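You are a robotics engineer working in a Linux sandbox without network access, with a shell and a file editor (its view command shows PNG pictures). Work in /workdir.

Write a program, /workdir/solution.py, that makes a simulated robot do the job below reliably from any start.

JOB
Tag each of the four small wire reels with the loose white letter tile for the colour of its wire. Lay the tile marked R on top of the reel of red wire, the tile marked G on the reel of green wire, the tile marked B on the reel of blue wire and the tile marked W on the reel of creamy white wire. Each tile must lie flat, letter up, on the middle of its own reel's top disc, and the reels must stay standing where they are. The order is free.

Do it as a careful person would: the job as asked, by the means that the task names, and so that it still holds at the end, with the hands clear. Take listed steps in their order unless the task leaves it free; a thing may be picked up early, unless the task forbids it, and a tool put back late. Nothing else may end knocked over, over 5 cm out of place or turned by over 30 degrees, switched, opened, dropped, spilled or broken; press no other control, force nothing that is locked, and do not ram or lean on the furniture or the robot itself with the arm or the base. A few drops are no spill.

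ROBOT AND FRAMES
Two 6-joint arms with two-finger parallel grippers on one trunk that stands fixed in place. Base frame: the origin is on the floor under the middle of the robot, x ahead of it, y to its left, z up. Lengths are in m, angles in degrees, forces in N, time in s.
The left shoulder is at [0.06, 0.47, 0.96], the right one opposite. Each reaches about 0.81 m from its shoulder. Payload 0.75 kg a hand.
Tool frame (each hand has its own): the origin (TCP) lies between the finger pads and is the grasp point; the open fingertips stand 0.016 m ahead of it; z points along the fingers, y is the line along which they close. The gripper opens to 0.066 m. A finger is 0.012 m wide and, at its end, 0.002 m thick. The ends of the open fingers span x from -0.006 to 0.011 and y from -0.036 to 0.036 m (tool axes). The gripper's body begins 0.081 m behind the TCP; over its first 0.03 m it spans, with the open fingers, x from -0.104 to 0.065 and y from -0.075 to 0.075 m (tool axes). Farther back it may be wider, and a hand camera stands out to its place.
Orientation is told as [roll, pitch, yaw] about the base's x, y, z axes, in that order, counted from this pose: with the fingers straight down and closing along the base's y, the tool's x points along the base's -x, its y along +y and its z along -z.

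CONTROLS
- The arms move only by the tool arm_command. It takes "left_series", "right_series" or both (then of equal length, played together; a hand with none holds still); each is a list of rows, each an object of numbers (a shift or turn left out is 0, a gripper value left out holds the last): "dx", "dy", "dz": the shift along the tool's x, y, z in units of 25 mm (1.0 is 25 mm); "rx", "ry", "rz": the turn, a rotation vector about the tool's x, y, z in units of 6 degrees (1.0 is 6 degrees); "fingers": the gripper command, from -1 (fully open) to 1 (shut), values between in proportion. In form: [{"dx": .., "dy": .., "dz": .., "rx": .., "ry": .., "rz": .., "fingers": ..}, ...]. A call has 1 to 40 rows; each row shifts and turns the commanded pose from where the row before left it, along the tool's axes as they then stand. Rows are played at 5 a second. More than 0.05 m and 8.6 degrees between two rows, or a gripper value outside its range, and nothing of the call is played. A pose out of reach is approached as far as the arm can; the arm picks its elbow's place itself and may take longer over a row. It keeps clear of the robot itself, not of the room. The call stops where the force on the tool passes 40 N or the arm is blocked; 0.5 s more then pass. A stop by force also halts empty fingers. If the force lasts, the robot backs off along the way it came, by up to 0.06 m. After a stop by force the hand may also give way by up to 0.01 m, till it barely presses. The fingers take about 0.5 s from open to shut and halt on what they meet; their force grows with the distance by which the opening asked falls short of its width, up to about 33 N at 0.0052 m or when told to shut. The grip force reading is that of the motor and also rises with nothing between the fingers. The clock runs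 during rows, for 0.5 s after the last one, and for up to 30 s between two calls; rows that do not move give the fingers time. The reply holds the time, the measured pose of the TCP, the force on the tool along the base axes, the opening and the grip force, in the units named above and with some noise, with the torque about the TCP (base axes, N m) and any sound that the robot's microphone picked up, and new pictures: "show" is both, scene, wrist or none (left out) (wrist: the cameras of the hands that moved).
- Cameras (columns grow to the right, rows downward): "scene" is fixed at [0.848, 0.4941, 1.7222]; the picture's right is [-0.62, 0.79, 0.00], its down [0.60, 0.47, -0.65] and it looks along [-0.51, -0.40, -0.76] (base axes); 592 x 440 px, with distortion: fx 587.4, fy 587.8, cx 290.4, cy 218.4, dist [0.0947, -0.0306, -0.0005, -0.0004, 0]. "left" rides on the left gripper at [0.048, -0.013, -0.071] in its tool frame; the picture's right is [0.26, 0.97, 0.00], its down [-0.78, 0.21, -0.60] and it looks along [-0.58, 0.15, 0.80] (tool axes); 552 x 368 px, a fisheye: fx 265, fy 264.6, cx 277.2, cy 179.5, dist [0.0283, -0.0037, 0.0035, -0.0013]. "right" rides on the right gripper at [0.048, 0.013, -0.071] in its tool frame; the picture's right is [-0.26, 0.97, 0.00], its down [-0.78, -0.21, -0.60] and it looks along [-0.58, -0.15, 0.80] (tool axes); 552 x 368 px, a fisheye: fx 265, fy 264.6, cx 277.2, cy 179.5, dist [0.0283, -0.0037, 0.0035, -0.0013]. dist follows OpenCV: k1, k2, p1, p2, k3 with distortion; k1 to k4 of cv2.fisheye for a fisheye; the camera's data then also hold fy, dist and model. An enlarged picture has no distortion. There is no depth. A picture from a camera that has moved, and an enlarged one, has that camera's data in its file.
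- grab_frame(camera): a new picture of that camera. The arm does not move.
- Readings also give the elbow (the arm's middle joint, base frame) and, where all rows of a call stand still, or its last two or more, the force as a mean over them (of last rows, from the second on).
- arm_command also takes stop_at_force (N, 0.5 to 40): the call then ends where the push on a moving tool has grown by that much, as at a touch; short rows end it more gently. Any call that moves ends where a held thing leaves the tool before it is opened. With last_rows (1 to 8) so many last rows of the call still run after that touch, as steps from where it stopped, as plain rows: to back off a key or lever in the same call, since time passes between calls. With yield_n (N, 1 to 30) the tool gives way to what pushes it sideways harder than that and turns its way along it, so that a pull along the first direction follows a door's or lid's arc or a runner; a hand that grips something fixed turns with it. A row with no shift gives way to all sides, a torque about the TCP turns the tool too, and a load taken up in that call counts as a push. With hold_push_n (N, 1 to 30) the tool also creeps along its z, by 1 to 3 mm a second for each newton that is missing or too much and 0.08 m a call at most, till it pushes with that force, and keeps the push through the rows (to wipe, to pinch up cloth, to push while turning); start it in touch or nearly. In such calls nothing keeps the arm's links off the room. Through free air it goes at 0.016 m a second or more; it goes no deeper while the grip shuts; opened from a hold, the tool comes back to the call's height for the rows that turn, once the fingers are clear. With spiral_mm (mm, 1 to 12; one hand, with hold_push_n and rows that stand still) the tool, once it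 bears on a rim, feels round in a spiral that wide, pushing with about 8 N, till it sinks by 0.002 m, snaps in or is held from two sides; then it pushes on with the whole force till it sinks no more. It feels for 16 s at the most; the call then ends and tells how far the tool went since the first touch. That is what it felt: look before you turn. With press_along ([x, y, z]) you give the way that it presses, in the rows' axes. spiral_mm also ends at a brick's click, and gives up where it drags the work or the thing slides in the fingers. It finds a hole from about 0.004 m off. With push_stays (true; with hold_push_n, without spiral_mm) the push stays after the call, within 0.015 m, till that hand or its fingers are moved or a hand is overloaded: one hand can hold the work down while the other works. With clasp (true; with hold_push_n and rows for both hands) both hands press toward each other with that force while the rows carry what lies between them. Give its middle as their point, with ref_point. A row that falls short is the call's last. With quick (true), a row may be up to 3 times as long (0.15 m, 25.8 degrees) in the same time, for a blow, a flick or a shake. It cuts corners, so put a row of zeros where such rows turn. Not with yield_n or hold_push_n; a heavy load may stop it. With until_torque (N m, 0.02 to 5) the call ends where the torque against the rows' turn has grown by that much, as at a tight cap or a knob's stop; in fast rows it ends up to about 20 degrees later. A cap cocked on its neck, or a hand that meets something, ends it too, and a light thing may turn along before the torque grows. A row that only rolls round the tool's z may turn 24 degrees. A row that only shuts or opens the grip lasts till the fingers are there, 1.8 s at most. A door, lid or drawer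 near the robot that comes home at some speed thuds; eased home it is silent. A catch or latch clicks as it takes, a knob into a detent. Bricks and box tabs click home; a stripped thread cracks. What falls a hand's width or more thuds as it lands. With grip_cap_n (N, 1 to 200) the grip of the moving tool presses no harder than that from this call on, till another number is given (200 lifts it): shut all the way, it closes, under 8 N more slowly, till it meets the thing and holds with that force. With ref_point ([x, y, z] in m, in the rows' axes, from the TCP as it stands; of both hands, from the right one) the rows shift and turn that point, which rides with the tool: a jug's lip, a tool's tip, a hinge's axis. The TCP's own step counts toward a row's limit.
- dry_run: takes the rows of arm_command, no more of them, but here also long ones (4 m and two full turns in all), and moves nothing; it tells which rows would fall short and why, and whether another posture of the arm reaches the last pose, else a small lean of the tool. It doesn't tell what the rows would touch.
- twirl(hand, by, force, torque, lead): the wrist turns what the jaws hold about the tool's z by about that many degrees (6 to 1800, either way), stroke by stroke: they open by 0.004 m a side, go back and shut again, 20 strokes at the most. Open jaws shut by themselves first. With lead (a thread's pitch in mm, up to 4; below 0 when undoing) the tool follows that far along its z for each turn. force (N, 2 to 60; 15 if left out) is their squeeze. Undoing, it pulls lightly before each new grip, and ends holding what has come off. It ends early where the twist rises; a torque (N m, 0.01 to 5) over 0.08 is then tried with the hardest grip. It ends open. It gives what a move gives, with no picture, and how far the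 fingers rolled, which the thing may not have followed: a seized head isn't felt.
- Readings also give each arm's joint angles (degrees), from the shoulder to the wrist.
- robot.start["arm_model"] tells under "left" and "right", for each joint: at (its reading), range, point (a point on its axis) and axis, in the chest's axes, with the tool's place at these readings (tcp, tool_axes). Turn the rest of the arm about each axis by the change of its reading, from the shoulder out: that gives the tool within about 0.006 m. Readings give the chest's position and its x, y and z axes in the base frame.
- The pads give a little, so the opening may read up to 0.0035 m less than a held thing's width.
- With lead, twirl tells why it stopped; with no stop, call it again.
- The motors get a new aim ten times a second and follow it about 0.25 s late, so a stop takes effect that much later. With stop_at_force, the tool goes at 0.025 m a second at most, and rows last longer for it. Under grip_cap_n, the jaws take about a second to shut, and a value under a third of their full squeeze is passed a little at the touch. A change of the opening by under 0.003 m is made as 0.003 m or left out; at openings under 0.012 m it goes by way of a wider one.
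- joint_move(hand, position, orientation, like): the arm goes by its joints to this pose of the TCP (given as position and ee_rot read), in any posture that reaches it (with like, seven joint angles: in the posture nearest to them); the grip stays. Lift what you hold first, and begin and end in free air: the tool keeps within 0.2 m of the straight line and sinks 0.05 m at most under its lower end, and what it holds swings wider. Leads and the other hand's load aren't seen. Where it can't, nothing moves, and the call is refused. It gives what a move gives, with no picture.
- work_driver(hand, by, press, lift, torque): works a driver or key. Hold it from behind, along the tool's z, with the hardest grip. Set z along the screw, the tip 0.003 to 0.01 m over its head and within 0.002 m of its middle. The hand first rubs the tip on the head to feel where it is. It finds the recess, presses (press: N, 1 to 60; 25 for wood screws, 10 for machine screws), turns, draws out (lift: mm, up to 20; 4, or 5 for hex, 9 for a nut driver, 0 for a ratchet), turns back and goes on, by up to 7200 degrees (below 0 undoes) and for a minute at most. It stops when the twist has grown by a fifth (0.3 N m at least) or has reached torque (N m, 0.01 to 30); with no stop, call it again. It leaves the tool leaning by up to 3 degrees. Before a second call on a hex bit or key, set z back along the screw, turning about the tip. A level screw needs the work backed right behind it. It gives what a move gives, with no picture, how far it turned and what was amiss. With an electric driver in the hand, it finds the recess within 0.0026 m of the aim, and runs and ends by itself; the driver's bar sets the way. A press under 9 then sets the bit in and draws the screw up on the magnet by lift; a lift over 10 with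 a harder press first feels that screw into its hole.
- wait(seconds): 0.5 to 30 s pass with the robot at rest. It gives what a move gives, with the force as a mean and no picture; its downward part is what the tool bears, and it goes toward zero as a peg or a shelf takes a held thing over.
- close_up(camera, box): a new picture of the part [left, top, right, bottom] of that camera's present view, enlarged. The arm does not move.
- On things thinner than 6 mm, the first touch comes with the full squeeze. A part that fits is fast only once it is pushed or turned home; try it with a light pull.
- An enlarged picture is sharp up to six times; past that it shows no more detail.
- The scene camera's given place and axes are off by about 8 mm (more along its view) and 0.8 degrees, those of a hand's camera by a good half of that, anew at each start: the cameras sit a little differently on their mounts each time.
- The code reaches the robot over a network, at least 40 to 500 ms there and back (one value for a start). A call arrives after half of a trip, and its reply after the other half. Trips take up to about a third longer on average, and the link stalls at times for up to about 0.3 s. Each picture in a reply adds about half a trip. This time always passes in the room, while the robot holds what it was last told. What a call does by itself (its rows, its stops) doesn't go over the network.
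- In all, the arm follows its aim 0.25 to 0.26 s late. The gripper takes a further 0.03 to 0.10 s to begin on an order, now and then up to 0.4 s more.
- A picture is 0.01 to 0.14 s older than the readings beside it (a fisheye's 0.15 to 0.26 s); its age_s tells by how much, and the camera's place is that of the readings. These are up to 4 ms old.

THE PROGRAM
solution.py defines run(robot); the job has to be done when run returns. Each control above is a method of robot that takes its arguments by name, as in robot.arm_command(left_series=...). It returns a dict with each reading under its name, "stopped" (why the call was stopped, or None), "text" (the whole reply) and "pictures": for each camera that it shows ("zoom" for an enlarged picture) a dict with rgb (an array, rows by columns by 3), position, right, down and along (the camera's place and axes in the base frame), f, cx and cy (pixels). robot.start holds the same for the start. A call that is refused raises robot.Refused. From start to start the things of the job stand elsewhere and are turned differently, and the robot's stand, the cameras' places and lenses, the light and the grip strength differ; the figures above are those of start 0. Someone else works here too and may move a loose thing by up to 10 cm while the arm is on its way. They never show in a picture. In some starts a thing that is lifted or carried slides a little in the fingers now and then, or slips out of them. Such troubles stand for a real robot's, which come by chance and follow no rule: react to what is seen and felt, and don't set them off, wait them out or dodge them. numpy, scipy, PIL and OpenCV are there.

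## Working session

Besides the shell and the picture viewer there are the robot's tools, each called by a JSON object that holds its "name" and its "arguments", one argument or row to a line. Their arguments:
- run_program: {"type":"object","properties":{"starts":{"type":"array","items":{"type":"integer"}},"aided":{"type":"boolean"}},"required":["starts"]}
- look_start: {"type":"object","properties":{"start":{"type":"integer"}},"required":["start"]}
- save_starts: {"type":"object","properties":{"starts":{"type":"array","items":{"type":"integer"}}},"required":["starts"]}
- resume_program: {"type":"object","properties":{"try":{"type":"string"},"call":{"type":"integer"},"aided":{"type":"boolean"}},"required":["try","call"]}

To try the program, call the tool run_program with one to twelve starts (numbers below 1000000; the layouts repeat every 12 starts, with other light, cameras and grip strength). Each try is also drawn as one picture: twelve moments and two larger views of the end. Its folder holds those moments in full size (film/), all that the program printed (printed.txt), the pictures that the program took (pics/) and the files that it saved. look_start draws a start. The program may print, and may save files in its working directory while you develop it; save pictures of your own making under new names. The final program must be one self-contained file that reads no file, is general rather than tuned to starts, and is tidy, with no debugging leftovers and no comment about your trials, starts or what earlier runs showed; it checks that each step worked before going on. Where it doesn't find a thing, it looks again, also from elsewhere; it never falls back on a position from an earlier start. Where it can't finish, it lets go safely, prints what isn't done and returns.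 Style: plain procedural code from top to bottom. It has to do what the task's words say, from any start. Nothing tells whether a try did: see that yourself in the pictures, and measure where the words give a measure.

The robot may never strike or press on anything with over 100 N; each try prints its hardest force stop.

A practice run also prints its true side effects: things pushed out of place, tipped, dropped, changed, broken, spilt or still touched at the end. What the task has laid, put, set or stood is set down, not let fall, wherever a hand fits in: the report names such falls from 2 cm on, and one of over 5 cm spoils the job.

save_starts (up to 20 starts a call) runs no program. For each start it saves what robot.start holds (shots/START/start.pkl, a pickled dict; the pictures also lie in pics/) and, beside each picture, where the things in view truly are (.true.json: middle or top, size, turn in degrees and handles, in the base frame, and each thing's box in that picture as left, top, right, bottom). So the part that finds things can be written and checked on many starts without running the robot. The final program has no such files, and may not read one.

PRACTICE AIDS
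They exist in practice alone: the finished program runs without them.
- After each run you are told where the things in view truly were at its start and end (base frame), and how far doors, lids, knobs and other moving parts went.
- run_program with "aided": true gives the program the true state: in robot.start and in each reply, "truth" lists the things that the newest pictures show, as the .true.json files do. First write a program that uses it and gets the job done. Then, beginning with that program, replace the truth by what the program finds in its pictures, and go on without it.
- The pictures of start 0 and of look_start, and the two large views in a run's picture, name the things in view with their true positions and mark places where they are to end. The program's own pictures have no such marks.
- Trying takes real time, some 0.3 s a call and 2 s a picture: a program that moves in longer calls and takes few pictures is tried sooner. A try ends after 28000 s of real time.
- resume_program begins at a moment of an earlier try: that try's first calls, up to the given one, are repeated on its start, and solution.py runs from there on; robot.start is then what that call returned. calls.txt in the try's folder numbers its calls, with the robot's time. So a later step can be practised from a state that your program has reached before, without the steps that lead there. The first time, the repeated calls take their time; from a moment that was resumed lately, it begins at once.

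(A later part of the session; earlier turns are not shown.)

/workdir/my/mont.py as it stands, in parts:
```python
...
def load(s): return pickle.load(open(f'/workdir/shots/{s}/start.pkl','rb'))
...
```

```bash
cd /workdir; cat > solution.py <<'E'
import numpy as np, pickle, os, time
from scipy.spatial.transform import Rotation as Ro
np.set_printoptions(precision=4,suppress=True,linewidth=200)
R0=np.diag([-1,1,-1.])
def rot(e): return Ro.from_euler('xyz',e,degrees=True).as_matrix()@R0
def eul(R): return Ro.from_matrix(R@R0).as_euler('xyz',degrees=True)
def run(robot):
    print(os.getcwd(), os.listdir('.'))
    log=[]
    st=robot.start
    cmd={h:(np.array(st[h+'_position']),rot(st[h+'_ee_rot'])) for h in ('left','right')}
    def go(h,p,e,fingers=None,step=0.02,show=None,hold=0,**kw):
        p0,Ra=cmd[h]; Rb=rot(e); p=np.array(p,float)
        rv=Ro.from_matrix(Ra.T@Rb).as_rotvec()
        n=int(max(1,np.ceil(np.linalg.norm(p-p0)/step),np.ceil(np.degrees(np.linalg.norm(rv))/7)))
        rows=[]
        for i in range(n):
            Ri=Ra@Ro.from_rotvec(rv*i/n).as_matrix()
            d=Ri.T@(p-p0)/n/0.025; r=np.degrees(rv)/n/6
            row=dict(dx=d[0],dy=d[1],dz=d[2],rx=r[0],ry=r[1],rz=r[2])
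            row={k:float(v) for k,v in row.items()}
            if fingers is not None: row['fingers']=fingers
            rows.append(row)
        rows+= [{'dx':0.0}]*hold
        if show: kw['show']=show
        r=robot.arm_command(**{h+'_series':rows},**kw)
        cmd[h]=(p,Rb)
        print(h,'cmd',p,e,'-> err',(np.array(r[h+'_position'])-p)*1000,r[h+'_ee_rot'],r[h+'_force'],r[h+'_gripper_width'],r['stopped'],r['clock'])
        log.append(r)
        return r
    r=go('left',[0.33,0.15,0.88],[0,0,0],show='wrist'); print(r['text']); print(r.keys())
    r=robot.wait(seconds=1); print(r['text'])
    for k in range(6): go('left',[0.33+0.001*(k+1),0.15,0.88],[0,0,0])
    for k in range(6): go('left',[0.336-0.001*(k+1),0.15,0.88],[0,0,0])
    for k in range(6): go('left',[0.33,0.15+0.001*(k+1),0.88],[0,0,0])
    for k in range(6): go('left',[0.33,0.156-0.001*(k+1),0.88],[0,0,0])
    for k in range(6): go('left',[0.33,0.15,0.88+0.001*(k+1)],[0,0,0])
    for k in range(6): go('left',[0.33,0.15,0.886-0.001*(k+1)],[0,0,0])
    for k in range(4): go('left',[0.33,0.15,0.88],[0.5*(k+1),0,0])
    for k in range(4): go('left',[0.33,0.15,0.88],[2-0.5*(k+1),0,0])
    for f in (-1,-0.5,0,0.5,1):
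        go('left',[0.33,0.15,0.88],[0,0,0],fingers=f,hold=3,show='wrist')
    r=robot.close_up(camera='left',box=[230,100,322,192]); log.append(r); print(r['text']); print({k:(v if k!='rgb' else v.shape) for k,v in r['pictures']['zoom'].items()})
    go('left',[0.33,0.15,0.88],[0,0,0],fingers=-1,hold=3)
    r=robot.close_up(camera='left',box=[150,60,426,244]); log.append(r); print(r['text']); print({k:(v if k!='rgb' else v.shape) for k,v in r['pictures']['zoom'].items()})
    r=robot.close_up(camera='scene',box=[230,160,390,300]); log.append(r)
    go('right',[0.36,-0.10,0.90],[0,0,0],show='both')
    pickle.dump(log,open('log.pkl','wb'))
E
```

```text
(no output)
```

{"name": "run_program", "arguments": {
  "starts": [0],
  "aided": true
}}

```text
start 0: the program ran to its end; ended at 55 s after 56 calls; force stops 0; side effects: none; picture: runs/002_start0/film.png
truly, at the start (base frame, m): letter tile middle [0.38, -0.12, 0.721], turned -90.0 degrees; wire reel middle [0.38, -0.204, 0.741], turned 177.0 degrees; letter tile middle [0.375, 0.01, 0.721], turned -90.0 degrees; wire reel middle [0.392, -0.047, 0.741], turned -167.0 degrees; letter tile middle [0.375, 0.065, 0.721], turned -90.0 degrees; wire reel middle [0.41, 0.12, 0.741], turned -90.0 degrees; letter tile middle [0.389, 0.184, 0.721], turned 134.0 degrees; wire reel middle [0.375, 0.281, 0.741], turned -98.0 degrees; piano middle d key middle [0.549, -0.103, 0.819], turned to -0.0 degrees (shut 0.0, open 3.0); piano middle c key middle [0.547, -0.077, 0.819], turned to -0.0 degrees (shut 0.0, open 3.0); piano middle e key middle [0.547, -0.128, 0.819], turned to -0.0 degrees (shut 0.0, open 3.0); piano small b key middle [0.546, -0.058, 0.819], turned to -0.0 degrees (shut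 0.0, open 3.0); piano middle f key middle [0.546, -0.147, 0.819], turned to -0.0 degrees (shut 0.0, open 3.0); piano small a key middle [0.547, -0.033, 0.819], turned to -0.0 degrees (shut 0.0, open 3.0); piano middle g key middle [0.547, -0.172, 0.819], turned to -0.0 degrees (shut 0.0, open 3.0); piano small g key middle [0.547, -0.008, 0.819], turned to -0.0 degrees (shut 0.0, open 3.0)
truly, at the end (base frame, m): letter tile middle [0.38, -0.12, 0.721], turned -90.0 degrees; wire reel middle [0.38, -0.204, 0.741], turned 177.0 degrees; letter tile middle [0.375, 0.01, 0.721], turned -90.0 degrees; wire reel middle [0.392, -0.047, 0.741], turned -167.0 degrees; letter tile middle [0.375, 0.065, 0.721], turned -90.0 degrees; wire reel middle [0.41, 0.12, 0.741], turned -90.0 degrees; letter tile middle [0.389, 0.184, 0.721], turned 134.0 degrees; wire reel middle [0.375, 0.281, 0.741], turned -98.0 degrees; piano middle e key middle [0.547, -0.128, 0.819], turned to -0.0 degrees (shut 0.0, open 3.0); piano middle d key middle [0.549, -0.103, 0.819], turned to -0.0 degrees (shut 0.0, open 3.0); piano middle f key middle [0.546, -0.147, 0.819], turned to -0.0 degrees (shut 0.0, open 3.0); piano middle c key middle [0.547, -0.077, 0.819], turned to -0.0 degrees (shut 0.0, open 3.0); letter tile middle [0.431, -0.303, 0.897], turned -90.0 degrees; piano small b key middle [0.546, -0.058, 0.819], turned to -0.0 degrees (shut 0.0, open 3.0); piano middle g key middle [0.547, -0.172, 0.819], turned to -0.0 degrees (shut 0.0, open 3.0); piano small a key middle [0.547, -0.033, 0.819], turned to -0.0 degrees (shut 0.0, open 3.0)
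truly, parts that move: piano middle d key turns from 0 (shut) to 3 (open) degrees: -0 at the start, -0 to -0 on the way, -0 at the end; piano middle c key turns from 0 (shut) to 3 (open) degrees: -0 at the start, -0 to -0 on the way, -0 at the end; piano middle e key turns from 0 (shut) to 3 (open) degrees: -0 at the start, -0 to -0 on the way, -0 at the end; piano small b key turns from 0 (shut) to 3 (open) degrees: -0 at the start, -0 to -0 on the way, -0 at the end; piano middle f key turns from 0 (shut) to 3 (open) degrees: -0 at the start, -0 to -0 on the way, -0 at the end; piano small a key turns from 0 (shut) to 3 (open) degrees: -0 at the start, -0 to -0 on the way, -0 at the end; piano middle g key turns from 0 (shut) to 3 (open) degrees: -0 at the start, -0 to -0 on the way, -0 at the end; piano small g key turns from 0 (shut) to 3 (open) degrees: -0 at the start, -0 to -0 on the way, -0 at the end
659 None 33.3
left cmd [0.33  0.15  0.881] [0, 0, 0] -> err [0.6 0.5 1.8] [0.1, 0.2, 0.0] [0.4, 0.6, 2.6] 0.0659 None 34.2
left cmd [0.33 0.15 0.88] [0, 0, 0] -> err [1.1 0.1 2.5] [0.0, 0.1, 0.0] [2.9, -3.5, 2.7] 0.0659 None 35.1
left cmd [0.33 0.15 0.88] [0.5, 0, 0] -> err [1.3 0.3 2.5] [0.2, -0.2, 0.0] [-0.1, 1.1, 2.3] 0.0659 None 35.9
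left cmd [0.33 0.15 0.88] [1.0, 0, 0] -> err [0.5 0.6 2.7] [0.6, -0.3, 0.0] [-4.0, 6.6, -1.1] 0.0659 None 36.8
left cmd [0.33 0.15 0.88] [1.5, 0, 0] -> err [0.5 0.4 3.6] [0.9, -0.6, 0.0] [-9.3, 12.0, -0.6] 0.0659 None 37.7
left cmd [0.33 0.15 0.88] [2.0, 0, 0] -> err [-0.3  0.5  4.4] [1.6, -0.5, 0.1] [-9.3, 11.8, -0.5] 0.0659 None 38.6
left cmd [0.33 0.15 0.88] [1.5, 0, 0] -> err [-0.3 -0.7  4. ] [1.3, -0.2, 0.0] [0.5, -1.3, 4.1] 0.0659 None 39.5
left cmd [0.33 0.15 0.88] [1.0, 0, 0] -> err [-0.3 -0.6  3.9] [1.3, -0.2, 0.1] [-1.4, 0.4, 2.6] 0.0659 None 40.4
left cmd [0.33 0.15 0.88] [0.5, 0, 0] -> err [ 0.8 -1.3  2.7] [0.6, -0.1, 0.0] [1.4, -3.4, 2.2] 0.0659 None 41.2
left cmd [0.33 0.15 0.88] [0.0, 0, 0] -> err [ 0.1 -1.4  0.5] [0.2, 0.0, 0.0] [5.8, -7.6, 2.5] 0.0659 None 42.1
left cmd [0.33 0.15 0.88] [0, 0, 0] -> err [ 0.  -1.2  0.3] [0.2, 0.1, 0.0] [4.1, -5.9, 1.6] 0.0659 None 43.6
left cmd [0.33 0.15 0.88] [0, 0, 0] -> err [ 0.3 -1.4  0.1] [0.0, 0.0, 0.0] [3.5, -7.0, 1.5] 0.05 None 45.4
left cmd [0.33 0.15 0.88] [0, 0, 0] -> err [ 0.3 -1.2  0. ] [0.1, 0.0, 0.0] [0.1, -2.6, 0.0] 0.0331 None 47.2
left cmd [0.33 0.15 0.88] [0, 0, 0] -> err [-0.2 -0.7 -1.1] [0.1, 0.0, 0.1] [3.3, -4.4, 0.4] 0.0169 None 49.0
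left cmd [0.33 0.15 0.88] [0, 0, 0] -> err [-0.7  0.4 -0.7] [0.3, 0.2, 0.1] [0.1, 0.2, -1.4] 0.0 None 50.7
5.77 times; it has an f, cx and cy of its own
{'position': array([0.2817, 0.1368, 0.9501]), 'right': array([-0.2575,  0.9663,  0.0053]), 'down': array([0.7761, 0.2036, 0.5968]), 'along': array([ 0.5757,  0.1577, -0.8023]), 'f': 1529.4, 'cx': 283.1, 'cy': 477.9, 'age_s': 0.217, 'rgb': (552, 552, 3)}
left cmd [0.33 0.15 0.88] [0, 0, 0] -> err [-0.5  0.3 -0.6] [0.3, 0.2, 0.1] [-0.2, -1.5, 1.0] 0.0659 None 53.0
1.70 times; it has an f, cx and cy of its own
{'position': array([0.2819, 0.1368, 0.9502]), 'right': array([-0.2577,  0.9662,  0.0047]), 'down': array([0.7758, 0.2041, 0.597 ]), 'along': array([ 0.5759,  0.1575, -0.8021]), 'f': 450.1, 'cx': 249.7, 'cy': 335.1, 'age_s': 0.22, 'rgb': (552, 552, 3)}
right cmd [ 0.36 -0.1   0.9 ] [0, 0, 0] -> err [ 3.1 -2.2 -8.3] [-1.0, 0.8, 0.0] [12.9, 14.9, -0.7] 0.0659 None 54.9
```

```bash
cd /workdir; ls runs/002_start0 runs/002_start0/*/; cat runs/002_start0/printed.txt | cut -c1-900; head -20 runs/002_start0/calls.txt | cut -c1-300
```

```text
runs/002_start0:
calls.txt
film
film.png
log.pkl
pics
printed.txt
solution.py

runs/002_start0/film/:
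00_0s.png
01_6s.png
02_11s.png
03_16s.png
04_22s.png
05_27s.png
06_32s.png
07_38s.png
08_44s.png
09_49s.png
10_55s.png
11_55s.png

runs/002_start0/pics/:
000_left.json
000_left.png
000_right.json
000_right.png
000_scene.json
000_scene.png
001_left.json
001_left.png
054_left.json
054_left.png
056_left.json
056_left.png
057_left.json
057_left.png
058_left.json
058_left.png
060_left.json
060_left.png
061_zoom.json
061_zoom.png
063_zoom.json
063_zoom.png
064_zoom.json
064_zoom.png
065_right.json
065_right.png
065_scene.json
065_scene.png
/workdir/runs/002_start0 ['.link', 'solution.py', 'printed.txt', 'pics']
left cmd [0.33 0.15 0.88] [0, 0, 0] -> err [ 2.8 -0.1  7.8] [-0.6, -0.4, 0.0] [1.5, 0.0, 5.7] 0.0659 None 1.4
clock: 1.4
left_position: [0.3328, 0.1499, 0.8878]
left_ee_rot: [-0.6, -0.4, 0.0]
left_force: [1.5, 0.0, 5.7]
left_torque: [0.27, 0.22, -0.06]
left_gripper_width: 0.0659
left_grip_force: 0.1
left_joint angles: [49.6, 18.5, 0.0, 98.9, 0.1, 61.9, 49.5]
left_elbow: [0.1581, 0.354, 1.226]
right_position: [0.4066, -0.0919, 0.9082]
right_ee_rot: [-0.4, 0.6, 0.2]
right_force: [0.4, 0.0, 0.1]
right_torque: [-0.19, 0.06, 0.01]
right_gripper_width: 0.0659
right_grip_force: 0.0
right_joint angles: [47.4, 35.3, 0.0, 66.6, 0.2, 78.8, 47.1]
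right_elbow: [0.2101, -0.306, 1.17]
left joints allow a turn about the tool's z of: [220.0, -120.0]
chest position: [-0.0, 0.0, 0.9602]
chest axes: [[1.0, 0.0, 0.0], [0.0, 1.0, 0.0], [0.0, 0.0, 1.0]]
dict_keys(['stopped', 'text', 'clock', 'left_position', 'left_ee_rot', 'left_force', 'left_torque', 'left_gripper_width', 'left_grip_force', 'left_joint angles', 'left_elbow', 'right_position', 'right_ee_rot', 'right_force', 'right_torque', 'right_gripper_width', 'right_grip_force', 'right_joint angles', 'right_elbow', "left joints allow a turn about the tool's z of", 'chest position', 'chest axes', 'truth', 'pictures'])
clock: 3.2
left_position: [0.332, 0.1495, 0.8868]
left_ee_rot: [-0.5, -0.4, 0.0]
left_force: [1.0, 1.1, 5.3]
left_mean force: [0.85, -0.01, 5.72]
left_torque: [0.34, 0.21, -0.04]
left_gripper_width: 0.0659
left_grip_force: 0.1
left_joint angles: [49.6, 18.6, 0.0, 98.9, 0.1, 61.8, 49.6]
left_elbow: [0.1589, 0.3541, 1.225]
right_position: [0.4067, -0.0918, 0.9082]
right_ee_rot: [-0.4, 0.6, 0.2]
right_force: [0.4, 0.7, -0.5]
right_mean force: [-0.17, 0.33, 0.38]
right_torque: [-0.16, 0.08, 0.03]
right_gripper_width: 0.0659
right_grip_force: 0.1
right_joint angles: [47.4, 35.3, 0.0, 66.6, 0.2, 78.7, 47.1]
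right_elbow: [0.2099, -0.307, 1.1698]
chest position: [-0.0, 0.0, 0.9602]
chest axes: [[1.0, 0.0, 0.0], [0.0, 1.0, 0.0], [0.0, 0.0, 1.0]]
left cmd [0.331 0.15  0.88 ] [0, 0, 0] -> err [ 0.8 -0.4  5.8] [-0.4, -0.3, 0.0] [-2.4, 3.3, 5.0] 0.0659 None 4.1
left cmd [0.332 0.15  0.88 ] [0, 0, 0] -> err [-0.3 -0.2  4.9] [-0.3, -0.2, 0.0] [-6.3, 5.5, 2.6] 0.0659 None 5.0
left cmd [0.333 0.15  0.88 ] [0, 0, 0] -> err [-0.5  0.3  3.8] [-0.2, -0.1, 0.1] [-8.9, 9.3, 0.0] 0.0659 None 5.9
left cmd [0.334 0.15  0.88 ] [0, 0, 0] -> err [0.1 0.2 4. ] [-0.3, -0.2, 0.1] [-10.7, 10.2, -0.5] 0.0659 None 6.7
left cmd [0.335 0.15  0.88 ] [0, 0, 0] -> err [-0.7  0.2  4. ] [-0.3, -0.2, 0.1] [-8.9, 9.2, 0.2] 0.0659 None 7.6
left cmd [0.336 0.15  0.88 ] [0, 0, 0] -> err [-0.8  0.9  3.9] [-0.3, -0.2, 0.1] [-9.3, 11.0, 0.4] 0.0659 None 8.5
left cmd [0.335 0.15  0.88 ] [0, 0, 0] -> err [0.4 0.8 3.9] [-0.3, -0.2, 0.1] [-9.8, 9.8, -0.6] 0.0659 None 9.4
left cmd [0.334 0.15  0.88 ] [0, 0, 0] -> err [1.4 0.7 3.9] [-0.3, -0.2, 0.1] [-4.6, 5.6, 1.9] 0.0659 None 10.3
left cmd [0.333 0.15  0.88 ] [0, 0, 0] -> err [2.1 0.3 3.8] [-0.3, -0.2, 0.0] [-1.1, 1.9, 2.8] 0.0659 None 11.2
left cmd [0.332 0.15  0.88 ] [0, 0, 0] -> err [ 2.1 -0.5  3.7] [-0.3, -0.2, 0.0] [-0.8, 2.6, 1.6] 0.0659 None 12.1
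left cmd [0.331 0.15  0.88 ] [0, 0, 0] -> err [ 2.1 -0.5  3.4] [-0.2, -0.1, 0.0] [3.4, -3.1, 3.5] 0.0659 None 12.9
left cmd [0.33 0.15 0.88] [0, 0, 0] -> err [ 2.  -0.7  2.7] [-0.2, -0.1, 0.0] [4.5, -2.9, 3.4] 0.0659 None 13.8
left cmd [0.33  0.151 0.88 ] [0, 0, 0] -> err [ 1.6 -1.1  2.1] [-0.1, 0.0, 0.0] [3.9, -4.7, 3.4] 0.0659 None 14.7
left cmd [0.33  0.152 0.88 ] [0, 0, 0] -> err [ 0.7 -1.2  1. ] [0.1, 0.1, 0.0] [4.1, -6.4, 2.4] 0.0659 None 15.6
left cmd [0.33  0.153 0.88 ] [0, 0, 0] -> err [ 0.6 -2.   0.9] [0.1, 0.1, 0.0] [4.3, -6.6, 3.5] 0.0659 None 16.5
left cmd [0.33  0.154 0.88 ] [0, 0, 0] -> err [-0.3 -1.9 -0.5] [0.2, 0.3, 0.0] [5.3, -8.3, 0.9] 0.0659 None 17.4
left cmd [0.33  0.155 0.88 ] [0, 0, 0] -> err [-0.6 -0.6 -2.2] [0.5, 0.5, 0.1] [7.6, -9.5, 0.2] 0.0659 None 18.3
left cmd [0.33  0.156 0.88 ] [0, 0, 0] -> err [ 0.2 -0.6 -2.5] [0.4, 0.5, 0.1] [6.0, -9.2, 0.3] 0.0659 None 19.1
left cmd [0.33  0.155 0.88 ] [0, 0, 0] -> err [ 0.1  0.5 -2.7] [0.4, 0.4, 0.1] [7.5, -8.5, 0.1] 0.0659 None 20.0
left cmd [0.33  0.154 0.88 ] [0, 0, 0] -> err [ 0.1  1.6 -2.7] [0.4, 0.4, 0.1] [2.4, -1.5, -1.9] 0.0659 None 20.9
left cmd [0.33  0.153 0.88 ] [0, 0, 0] -> err [ 0.1  2.5 -2.6] [0.4, 0.4, 0.1] [-0.6, 3.7, -3.3] 0.0659 None 21.8
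left cmd [0.33  0.152 0.88 ] [0, 0, 0] -> err [-0.8  2.5 -2.5] [0.4, 0.4, 0.0] [0.6, 1.7, -1.8] 0.0659 None 22.7
left cmd [0.33  0.151 0.88 ] [0, 0, 0] -> err [-0.7  3.2 -2.3] [0.4, 0.4, 0.0] [-4.5, 6.8, -1.9] 0.0659 None 23.6
left cmd [0.33 0.15 0.88] [0, 0, 0] -> err [-0.1  1.5  0. ] [0.1, 0.1, 0.0] [-6.0, 9.1, -2.3] 0.0659 None 24.4
left cmd [0.33  0.15  0.881] [0, 0, 0] -> err [ 0.4  0.9 -0.1] [0.1, 0.1, 0.0] [-7.5, 7.0, -2.5] 0.0659 None 25.3
left cmd [0.33  0.15  0.882] [0, 0, 0] -> err [ 0.4  1.  -1. ] [0.1, 0.2, 0.0] [-5.0, 6.4, -2.1] 0.0659 None 26.2
left cmd [0.33  0.15  0.883] [0, 0, 0] -> err [ 0.1  1.2 -1.8] [0.2, 0.3, 0.0] [-5.0, 5.0, -2.6] 0.0659 None 27.1
left cmd [0.33  0.15  0.884] [0, 0, 0] -> err [ 0.   1.7 -2.9] [0.3, 0.3, 0.0] [-3.4, 4.3, -3.9] 0.0659 None 28.0
left cmd [0.33  0.15  0.885] [0, 0, 0] -> err [-0.2  1.6 -2.9] [0.4, 0.4, 0.0] [-5.4, 5.3, -3.8] 0.0659 None 28.9
left cmd [0.33  0.15  0.886] [0, 0, 0] -> err [-0.2  1.6 -3.6] [0.4, 0.4, 0.0] [-4.9, 5.2, -4.2] 0.0659 None 29.8
left cmd [0.33  0.15  0.885] [0, 0, 0] -> err [-0.1  1.4 -2.4] [0.4, 0.4, 0.0] [-3.4, 4.0, -4.0] 0.0659 None 30.6
left cmd [0.33  0.15  0.884] [0, 0, 0] -> err [ 0.   1.3 -1.3] [0.3, 0.4, 0.0] [0.9, -2.3, -0.8] 0.0659 None 31.5
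left cmd [0.33  0.15  0.883] [0, 0, 0] -> err [ 0.4  0.7 -0.1] [0.2, 0.3, 0.0] [2.3, -2.4, 1.1] 0.0659 None 32.4
left cmd [0.33  0.15  0.882] [0, 0, 0] -> err [0.4 0.7 0.8] [0.2, 0.3, 0.0] [2.6, -2.9, 1.6] 0.0659 None 33.3
left cmd [0.33  0.15  0.881] [0, 0, 0] -> err [0.6 0.5 1.8] [0.1, 0.2, 0.0] [0.4, 0.6, 2.6] 0.0659 None 34.2
left cmd [0.33 0.15 0.88] [0, 0, 0] -> err [1.1 0.1 2.5] [0.0, 0.1, 0.0] [2.9, -3.5, 2.7] 0.0659 None 35.1
left cmd [0.33 0.15 0.88] [0.5, 0, 0] -> err [1.3 0.3 2.5] [0.2, -0.2, 0.0] [-0.1, 1.1, 2.3] 0.0659 None 35.9
left cmd [0.33 0.15 0.88] [1.0, 0, 0] -> err [0.5 0.6 2.7] [0.6, -0.3, 0.0] [-4.0, 6.6, -1.1] 0.0659 None 36.8
left cmd [0.33 0.15 0.88] [1.5, 0, 0] -> err [0.5 0.4 3.6] [0.9, -0.6, 0.0] [-9.3, 12.0, -0.6] 0.0659 None 37.7
left cmd [0.33 0.15 0.88] [2.0, 0, 0] -> err [-0.3  0.5  4.4] [1.6, -0.5, 0.1] [-9.3, 11.8, -0.5] 0.0659 None 38.6
left cmd [0.33 0.15 0.88] [1.5, 0, 0] -> err [-0.3 -0.7  4. ] [1.3, -0.2, 0.0] [0.5, -1.3, 4.1] 0.0659 None 39.5
left cmd [0.33 0.15 0.88] [1.0, 0, 0] -> err [-0.3 -0.6  3.9] [1.3, -0.2, 0.1] [-1.4, 0.4, 2.6] 0.0659 None 40.4
left cmd [0.33 0.15 0.88] [0.5, 0, 0] -> err [ 0.8 -1.3  2.7] [0.6, -0.1, 0.0] [1.4, -3.4, 2.2] 0.0659 None 41.2
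left cmd [0.33 0.15 0.88] [0.0, 0, 0] -> err [ 0.1 -1.4  0.5] [0.2, 0.0, 0.0] [5.8, -7.6, 2.5] 0.0659 None 42.1
left cmd [0.33 0.15 0.88] [0, 0, 0] -> err [ 0.  -1.2  0.3] [0.2, 0.1, 0.0] [4.1, -5.9, 1.6] 0.0659 None 43.6
left cmd [0.33 0.15 0.88] [0, 0, 0] -> err [ 0.3 -1.4  0.1] [0.0, 0.0, 0.0] [3.5, -7.0, 1.5] 0.05 None 45.4
left cmd [0.33 0.15 0.88] [0, 0, 0] -> err [ 0.3 -1.2  0. ] [0.1, 0.0, 0.0] [0.1, -2.6, 0.0] 0.0331 None 47.2
left cmd [0.33 0.15 0.88] [0, 0, 0] -> err [-0.2 -0.7 -1.1] [0.1, 0.0, 0.1] [3.3, -4.4, 0.4] 0.0169 None 49.0
left cmd [0.33 0.15 0.88] [0, 0, 0] -> err [-0.7  0.4 -0.7] [0.3, 0.2, 0.1] [0.1, 0.2, -1.4] 0.0 None 50.7
5.77 times; it has an f, cx and cy of its own
{'position': array([0.2817, 0.1368, 0.9501]), 'right': array([-0.2575,  0.9663,  0.0053]), 'down': array([0.7761, 0.2036, 0.5968]), 'along': array([ 0.5757,  0.1577, -0.8023]), 'f': 1529.4, 'cx': 283.1, 'cy': 477.9, 'age_s': 0.217, 'rgb': (552, 552, 3)}
left cmd [0.33 0.15 0.88] [0, 0, 0] -> err [-0.5  0.3 -0.6] [0.3, 0.2, 0.1] [-0.2, -1.5, 1.0] 0.0659 None 53.0
1.70 times; it has an f, cx and cy of its own
{'position': array([0.2819, 0.1368, 0.9502]), 'right': array([-0.2577,  0.9662,  0.0047]), 'down': array([0.7758, 0.2041, 0.597 ]), 'along': array([ 0.5759,  0.1575, -0.8021]), 'f': 450.1, 'cx': 249.7, 'cy': 335.1, 'age_s': 0.22, 'rgb': (552, 552, 3)}
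right cmd [ 0.36 -0.1   0.9 ] [0, 0, 0] -> err [ 3.1 -2.2 -8.3] [-1.0, 0.8, 0.0] [12.9, 14.9, -0.7] 0.0659 None 54.9
1 1.4 s arm_command
2 3.2 s wait
3 4.1 s arm_command
4 5.0 s arm_command
5 5.9 s arm_command
6 6.7 s arm_command
7 7.6 s arm_command
8 8.5 s arm_command
9 9.4 s arm_command
10 10.3 s arm_command
11 11.2 s arm_command
12 12.1 s arm_command
13 12.9 s arm_command
14 13.8 s arm_command
15 14.7 s arm_command
16 15.6 s arm_command
17 16.5 s arm_command
18 17.4 s arm_command
19 18.3 s arm_command
20 19.1 s arm_command
```

View /workdir/runs/002_start0/film.png

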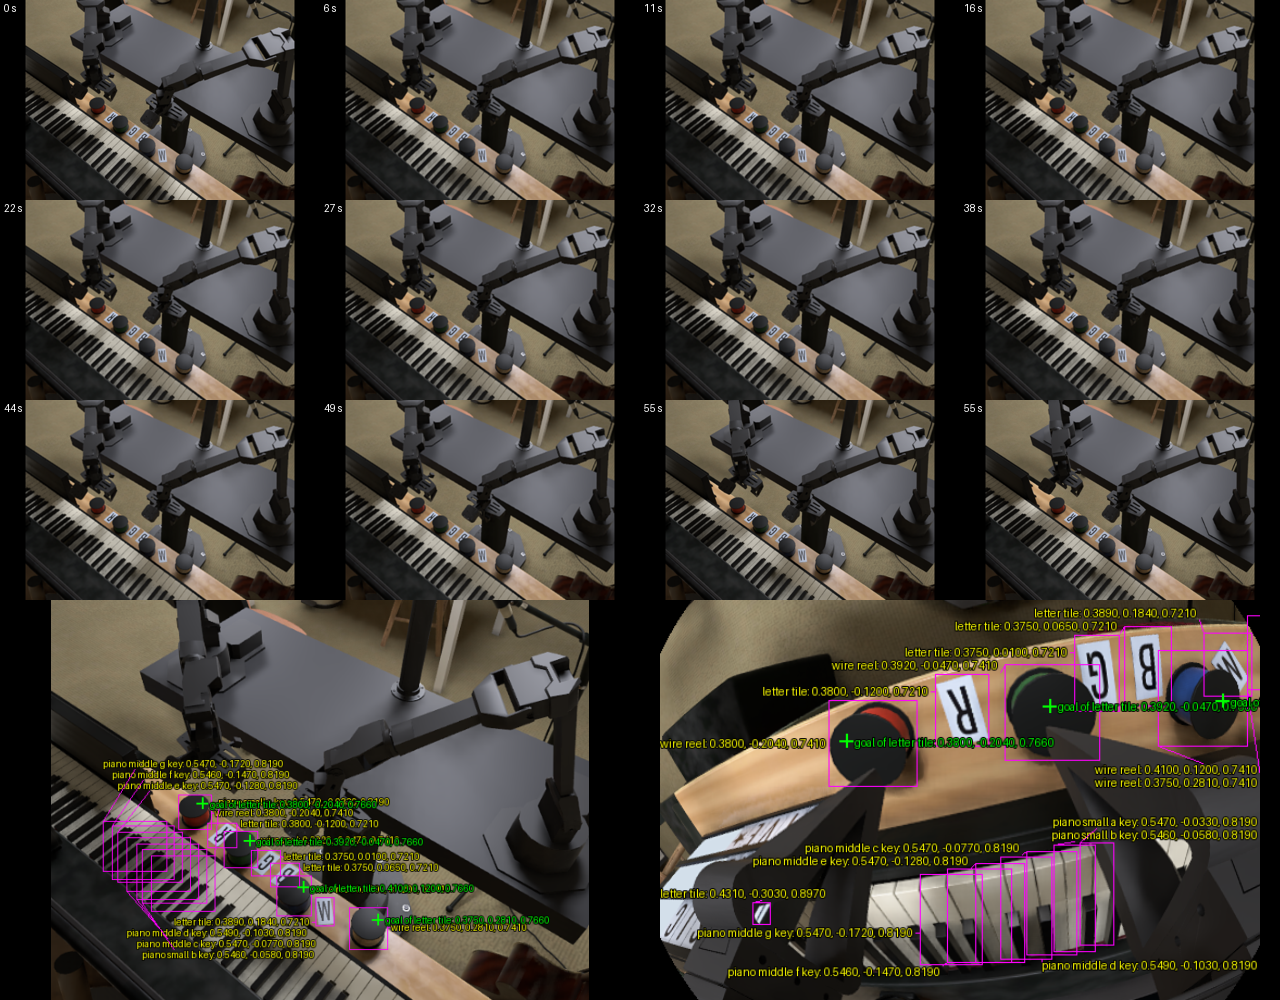

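```bash
cd /workdir; cat > my/show.py <<'E'
import cv2,numpy as np,sys
# show.py out ncols gamma files...
out=sys.argv[1]; n=int(sys.argv[2]); g=float(sys.argv[3]); ims=[]
for f in sys.argv[4:]:
    im=cv2.imread(f); im=(255*(im/255.)**g).astype(np.uint8); cv2.putText(im,f.split('/')[-1][:-4],(5,15),0,0.5,(0,255,255),1); ims.append(im)
H=max(i.shape[0] for i in ims); W=max(i.shape[1] for i in ims)
ims=[cv2.copyMakeBorder(i,0,H-i.shape[0],0,W-i.shape[1],0) for i in ims]
while len(ims)%n: ims.append(np.zeros_like(ims[0]))
cv2.imwrite(out,np.vstack([np.hstack(ims[i:i+n]) for i in range(0,len(ims),n)]))
E
P=runs/002_start0/pics; python3 my/show.py my/v.png 3 0.6 $P/054_left.png $P/057_left.png $P/060_left.png $P/061_zoom.png $P/063_zoom.png $P/064_zoom.png
```

```text
(no output)
```

View /workdir/my/v.png

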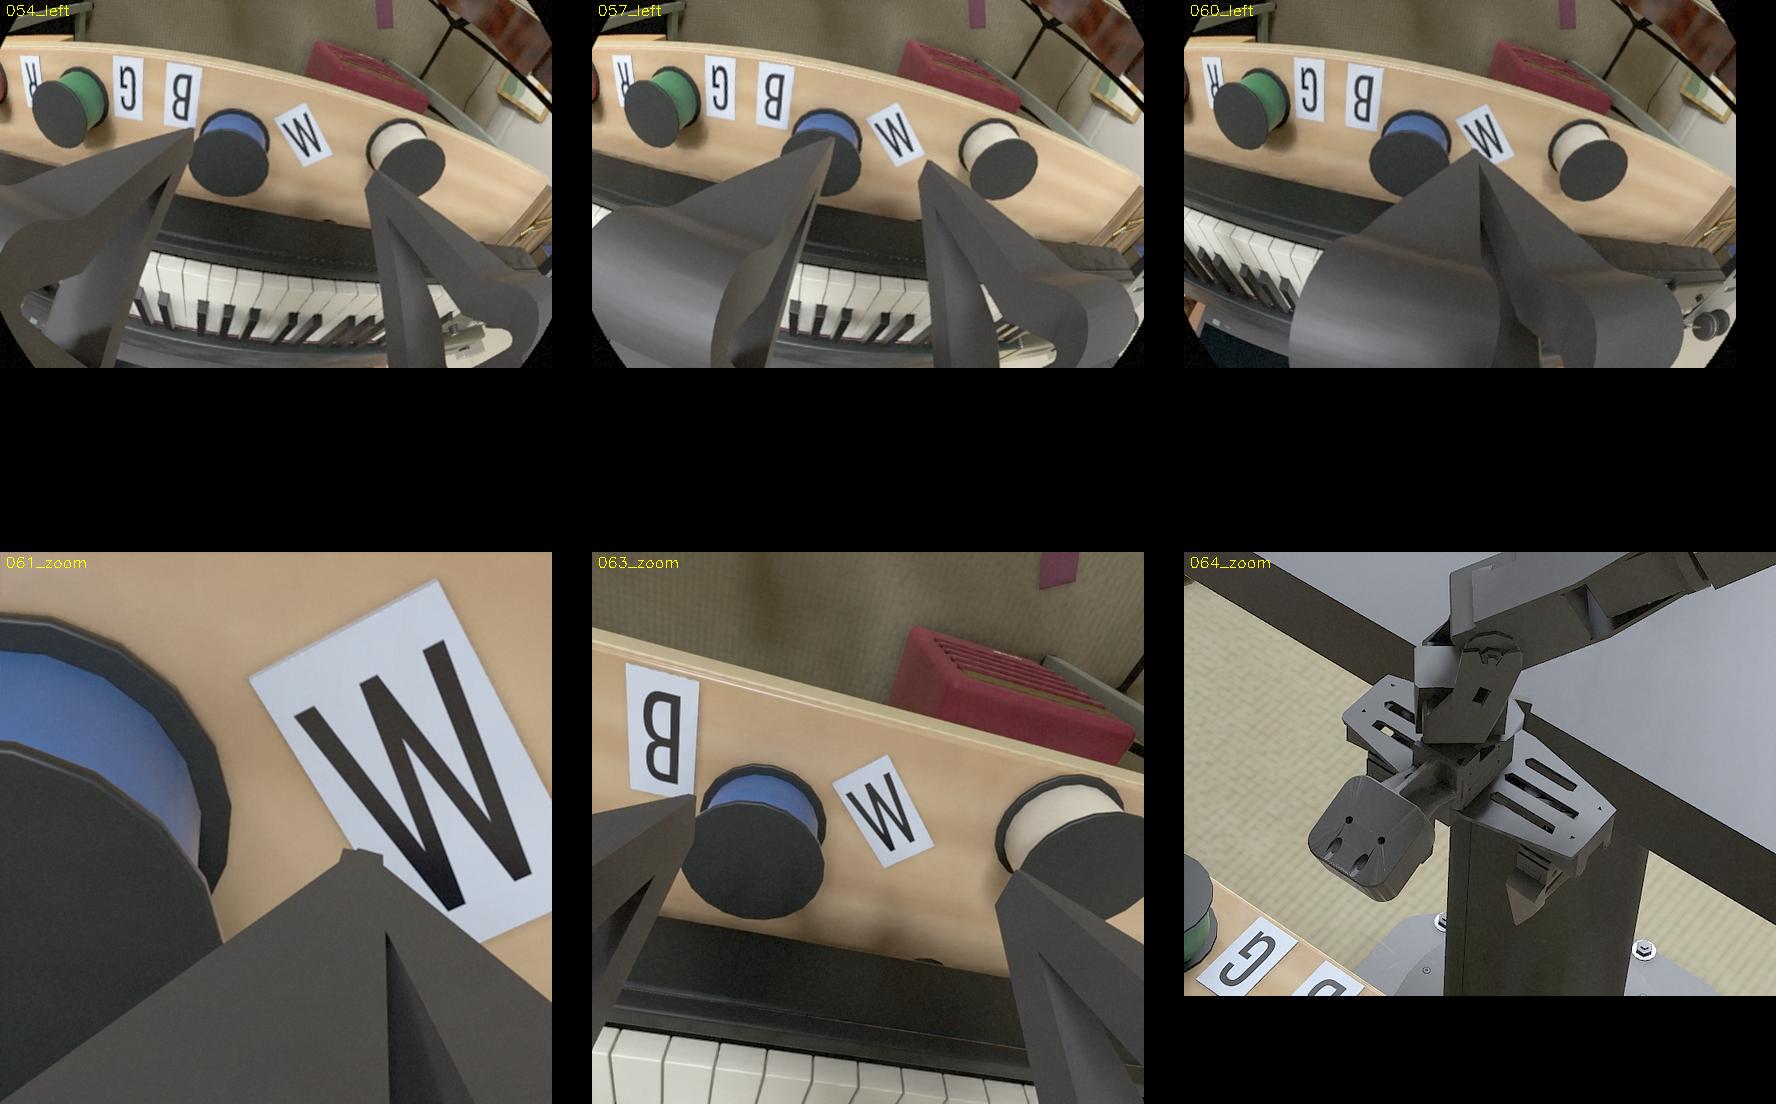

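```bash
cd /workdir; cat > my/dev.py <<'E'
import numpy as np, pickle, os, time, cv2
from scipy.spatial.transform import Rotation as Ro
np.set_printoptions(precision=4,suppress=True,linewidth=200)
R0=np.diag([-1,1,-1.])
def rot(e): return Ro.from_euler('xyz',e,degrees=True).as_matrix()@R0
def eul(R): return Ro.from_matrix(R@R0).as_euler('xyz',degrees=True)
class Dev:
    def __init__(s,robot):
        s.r=robot; s.log=[]; st=robot.start
        s.cmd={h:(np.array(st[h+'_position']),rot(st[h+'_ee_rot'])) for h in ('left','right')}
    def go(s,h,p,e,fingers=None,step=0.02,show=None,hold=0,tag=None,**kw):
        p0,Ra=s.cmd[h]; Rb=rot(e) if np.ndim(e)==1 else e; p=np.array(p,float)
        rv=Ro.from_matrix(Ra.T@Rb).as_rotvec()
        n=int(max(1,np.ceil(np.linalg.norm(p-p0)/step),np.ceil(np.degrees(np.linalg.norm(rv))/7)))
        rows=[]
        for i in range(n):
            Ri=Ra@Ro.from_rotvec(rv*i/n).as_matrix()
            d=Ri.T@(p-p0)/n/0.025; r=np.degrees(rv)/n/6
            row=dict(dx=d[0],dy=d[1],dz=d[2],rx=r[0],ry=r[1],rz=r[2])
            row={k:float(v) for k,v in row.items()}
            if fingers is not None: row['fingers']=float(fingers)
            rows.append(row)
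        rows+= [{'dx':0.0}]*hold
        if show: kw['show']=show
        r=s.r.arm_command(**{h+'_series':rows},**kw)
        s.cmd[h]=(p,Rb)
        print(h,'cmd',p,eul(Rb).round(1),'-> err',((np.array(r[h+'_position'])-p)*1000).round(1),r[h+'_ee_rot'],r[h+'_force'],r[h+'_gripper_width'],r[h+'_grip_force'],r['stopped'],r['clock'])
        r=dict(r); r['tag']=tag; r['cmd']=(p,Rb); r['hand']=h
        s.log.append(r)
        return r
    def zoom(s,c,box,tag=None):
        r=dict(s.r.close_up(camera=c,box=[int(b) for b in box])); r['tag']=tag; r['hand']=c; r['box']=box; s.log.append(r); return r
    def save(s): pickle.dump(s.log,open('log.pkl','wb'))
E
cat my/dev.py > solution.py; cat >> solution.py <<'E'
def run(robot):
    D=Dev(robot); sc=robot.start['pictures']['scene']
    D.go('right',[0.36,-0.25,1.05],[0,0,0])
    P=np.array([0.40,0.20,1.08])
    D.go('left',P,[0,0,0])
    v=P-sc['position']; v/=np.linalg.norm(v)
    z=np.cross(v,[0,0,1.]); z/=np.linalg.norm(z)
    if z[0]<0: z=-z
    def shot(R,f,tag):
        r=D.go('left',P,R,fingers=f,hold=3)
        c=np.array(r['left_position'])-R[:,2]*0.04-sc['position']
        u=sc['cx']+sc['f']*(c@sc['right'])/(c@sc['along']); w=sc['cy']+sc['f']*(c@sc['down'])/(c@sc['along'])
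        for s in (55,110):
            q=D.zoom('scene',[u-s,w-s,u+s,w+s],tag=tag); print(q['text'][-100:], q.keys())
    x=v; R=np.c_[x,np.cross(z,x),z]
    shot(R,-1,'x'); shot(R,1,'xc')
    y=v; R=np.c_[np.cross(y,z),y,z]
    shot(R,1,'y')
    D.save()
E
```

```text
(no output)
```

{"name": "run_program", "arguments": {
  "starts": [0],
  "aided": true
}}

```text
start 0: the program ran to its end; ended at 17 s after 11 calls; force stops 0; side effects: none; picture: runs/003_start0/film.png
truly, at the start (base frame, m): letter tile middle [0.38, -0.12, 0.721], turned -90.0 degrees; wire reel middle [0.38, -0.204, 0.741], turned 177.0 degrees; letter tile middle [0.375, 0.01, 0.721], turned -90.0 degrees; wire reel middle [0.392, -0.047, 0.741], turned -167.0 degrees; letter tile middle [0.375, 0.065, 0.721], turned -90.0 degrees; wire reel middle [0.41, 0.12, 0.741], turned -90.0 degrees; letter tile middle [0.389, 0.184, 0.721], turned 134.0 degrees; wire reel middle [0.375, 0.281, 0.741], turned -98.0 degrees; piano middle d key middle [0.549, -0.103, 0.819], turned to -0.0 degrees (shut 0.0, open 3.0); piano middle c key middle [0.547, -0.077, 0.819], turned to -0.0 degrees (shut 0.0, open 3.0); piano middle e key middle [0.547, -0.128, 0.819], turned to -0.0 degrees (shut 0.0, open 3.0); piano small b key middle [0.546, -0.058, 0.819], turned to -0.0 degrees (shut 0.0, open 3.0); piano middle f key middle [0.546, -0.147, 0.819], turned to -0.0 degrees (shut 0.0, open 3.0); piano small a key middle [0.547, -0.033, 0.819], turned to -0.0 degrees (shut 0.0, open 3.0); piano middle g key middle [0.547, -0.172, 0.819], turned to -0.0 degrees (shut 0.0, open 3.0); piano small g key middle [0.547, -0.008, 0.819], turned to -0.0 degrees (shut 0.0, open 3.0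)
truly, at the end (base frame, m): letter tile middle [0.38, -0.12, 0.721], turned -90.0 degrees; wire reel middle [0.38, -0.204, 0.741], turned 177.0 degrees; letter tile middle [0.375, 0.01, 0.721], turned -90.0 degrees; wire reel middle [0.392, -0.047, 0.741], turned -167.0 degrees; letter tile middle [0.375, 0.065, 0.721], turned -90.0 degrees; wire reel middle [0.41, 0.12, 0.741], turned -90.0 degrees; letter tile middle [0.389, 0.184, 0.721], turned 134.0 degrees; wire reel middle [0.375, 0.281, 0.741], turned -98.0 degrees; letter tile middle [0.431, -0.303, 0.897], turned -90.0 degrees; letter tile middle [0.431, -0.337, 0.897], turned -90.0 degrees; letter tile middle [0.431, -0.303, 0.828], turned -90.0 degrees; letter tile middle [0.431, -0.337, 0.828], turned -90.0 degrees; letter tile middle [0.431, -0.37, 0.828], turned -90.0 degrees; letter tile middle [0.431, -0.404, 0.828], turned -90.0 degrees; light box middle [0.445, -0.433, 0.829], turned -90.0 degrees; piano high c key middle [0.547, -0.241, 0.819], turned to -0.0 degrees (shut 0.0, open 3.0)
truly, parts that move: piano middle d key turns from 0 (shut) to 3 (open) degrees: -0 at the start, -0 to -0 on the way, -0 at the end; piano middle c key turns from 0 (shut) to 3 (open) degrees: -0 at the start, -0 to -0 on the way, -0 at the end; piano middle e key turns from 0 (shut) to 3 (open) degrees: -0 at the start, -0 to -0 on the way, -0 at the end; piano small b key turns from 0 (shut) to 3 (open) degrees: -0 at the start, -0 to -0 on the way, -0 at the end; piano middle f key turns from 0 (shut) to 3 (open) degrees: -0 at the start, -0 to -0 on the way, -0 at the end; piano small a key turns from 0 (shut) to 3 (open) degrees: -0 at the start, -0 to -0 on the way, -0 at the end; piano middle g key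 turns from 0 (shut) to 3 (open) degrees: -0 at the start, -0 to -0 on the way, -0 at the end; piano small g key turns from 0 (shut) to 3 (open) degrees: -0 at the start, -0 to -0 on the way, -0 at the end
right cmd [ 0.36 -0.25  1.05] [0. 0. 0.] -> err [ 1.8  3.3 -2.9] [0.0, 0.2, -0.1] [12.1, 10.0, 3.7] 0.0659 0.0 None 2.9
left cmd [0.4  0.2  1.08] [0. 0. 0.] -> err [-0.3  0.2 -3.6] [0.2, 0.3, 0.0] [-7.6, 6.4, -8.0] 0.0659 0.1 None 5.1
left cmd [0.4  0.2  1.08] [-90.  -50.2  33.3] -> err [-1.   0.3  7.1] [-90.9, -50.6, 33.9] [-1.1, -1.2, 7.3] 0.0659 0.0 None 9.2
4.04 times; it has an f, cx and cy of its own dict_keys(['stopped', 'text', '4.04 times; it has an f, cx and cy of its own', 'truth', 'pictures', 'tag', 'hand', 'box'])
2.03 times; it has an f, cx and cy of its own dict_keys(['stopped', 'text', '2.03 times; it has an f, cx and cy of its own', 'truth', 'pictures', 'tag', 'hand', 'box'])
left cmd [0.4  0.2  1.08] [-90.  -50.2  33.3] -> err [-0.8  0.8  6.8] [-91.0, -50.6, 34.0] [-0.8, -1.2, 6.5] 0.0 26.4 None 11.7
4.04 times; it has an f, cx and cy of its own dict_keys(['stopped', 'text', '4.04 times; it has an f, cx and cy of its own', 'truth', 'pictures', 'tag', 'hand', 'box'])
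2.03 times; it has an f, cx and cy of its own dict_keys(['stopped', 'text', '2.03 times; it has an f, cx and cy of its own', 'truth', 'pictures', 'tag', 'hand', 'box'])
left cmd [0.4  0.2  1.08] [-90.   39.8  33.3] -> err [-1.1  0.6  4.9] [-90.7, 39.4, 32.9] [-4.7, 2.1, 4.6] 0.0 25.8 None 16.1
4.04 times; it has an f, cx and cy of its own dict_keys(['stopped', 'text', '4.04 times; it has an f, cx and cy of its own', 'truth', 'pictures', 'tag', 'hand', 'box'])
2.03 times; it has an f, cx and cy of its own dict_keys(['stopped', 'text', '2.03 times; it has an f, cx and cy of its own', 'truth', 'pictures', 'tag', 'hand', 'box'])
```

```bash
cd /workdir; cat > my/g.py <<'E'
import pickle,cv2,numpy as np
exec(open('/workdir/my/dev.py').read())
L=pickle.load(open('/workdir/runs/003_start0/log.pkl','rb'))
ims=[]
for r in L:
    if 'left_position' in r: last=r
    if 'zoom' in r.get('pictures',{}):
        p=r['pictures']['zoom']; R=rot(last['left_ee_rot']); P=np.array(last['left_position'])
        s=0.0004; n=700
        a,b=np.meshgrid((np.arange(n)-350)*s,(np.arange(n)-600)*s)
        ax=R[:,1] if r['tag'][0]=='x' else R[:,0]
        W=P+a[...,None]*ax+b[...,None]*R[:,2]-p['position']
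        u=p['cx']+p['f']*(W@p['right'])/(W@p['along']); v=p['cy']+p['f']*(W@p['down'])/(W@p['along'])
        im=cv2.remap(p['rgb'][:,:,::-1].copy(),u.astype('f4'),v.astype('f4'),1); im=(255*(im/255.)**0.5).astype('u1')
        for k in range(0,n,25):
            for j in range(0,n,25): cv2.circle(im,(k,j),1,(0,0,255) if (k==350 or j==600) else (0,255,255),-1)
        ims.append(im)
        for t in r['truth']:
            if 'light' in t['name']: print(t)
cv2.imwrite('/workdir/my/v.png',np.vstack([np.hstack(ims[0::2]),np.hstack(ims[1::2])]))
for r in L:
    for t in r.get('truth',[]):
        if 'light' in t['name']: print(t)
E
python3 my/g.py
```

```text
(no output)
```

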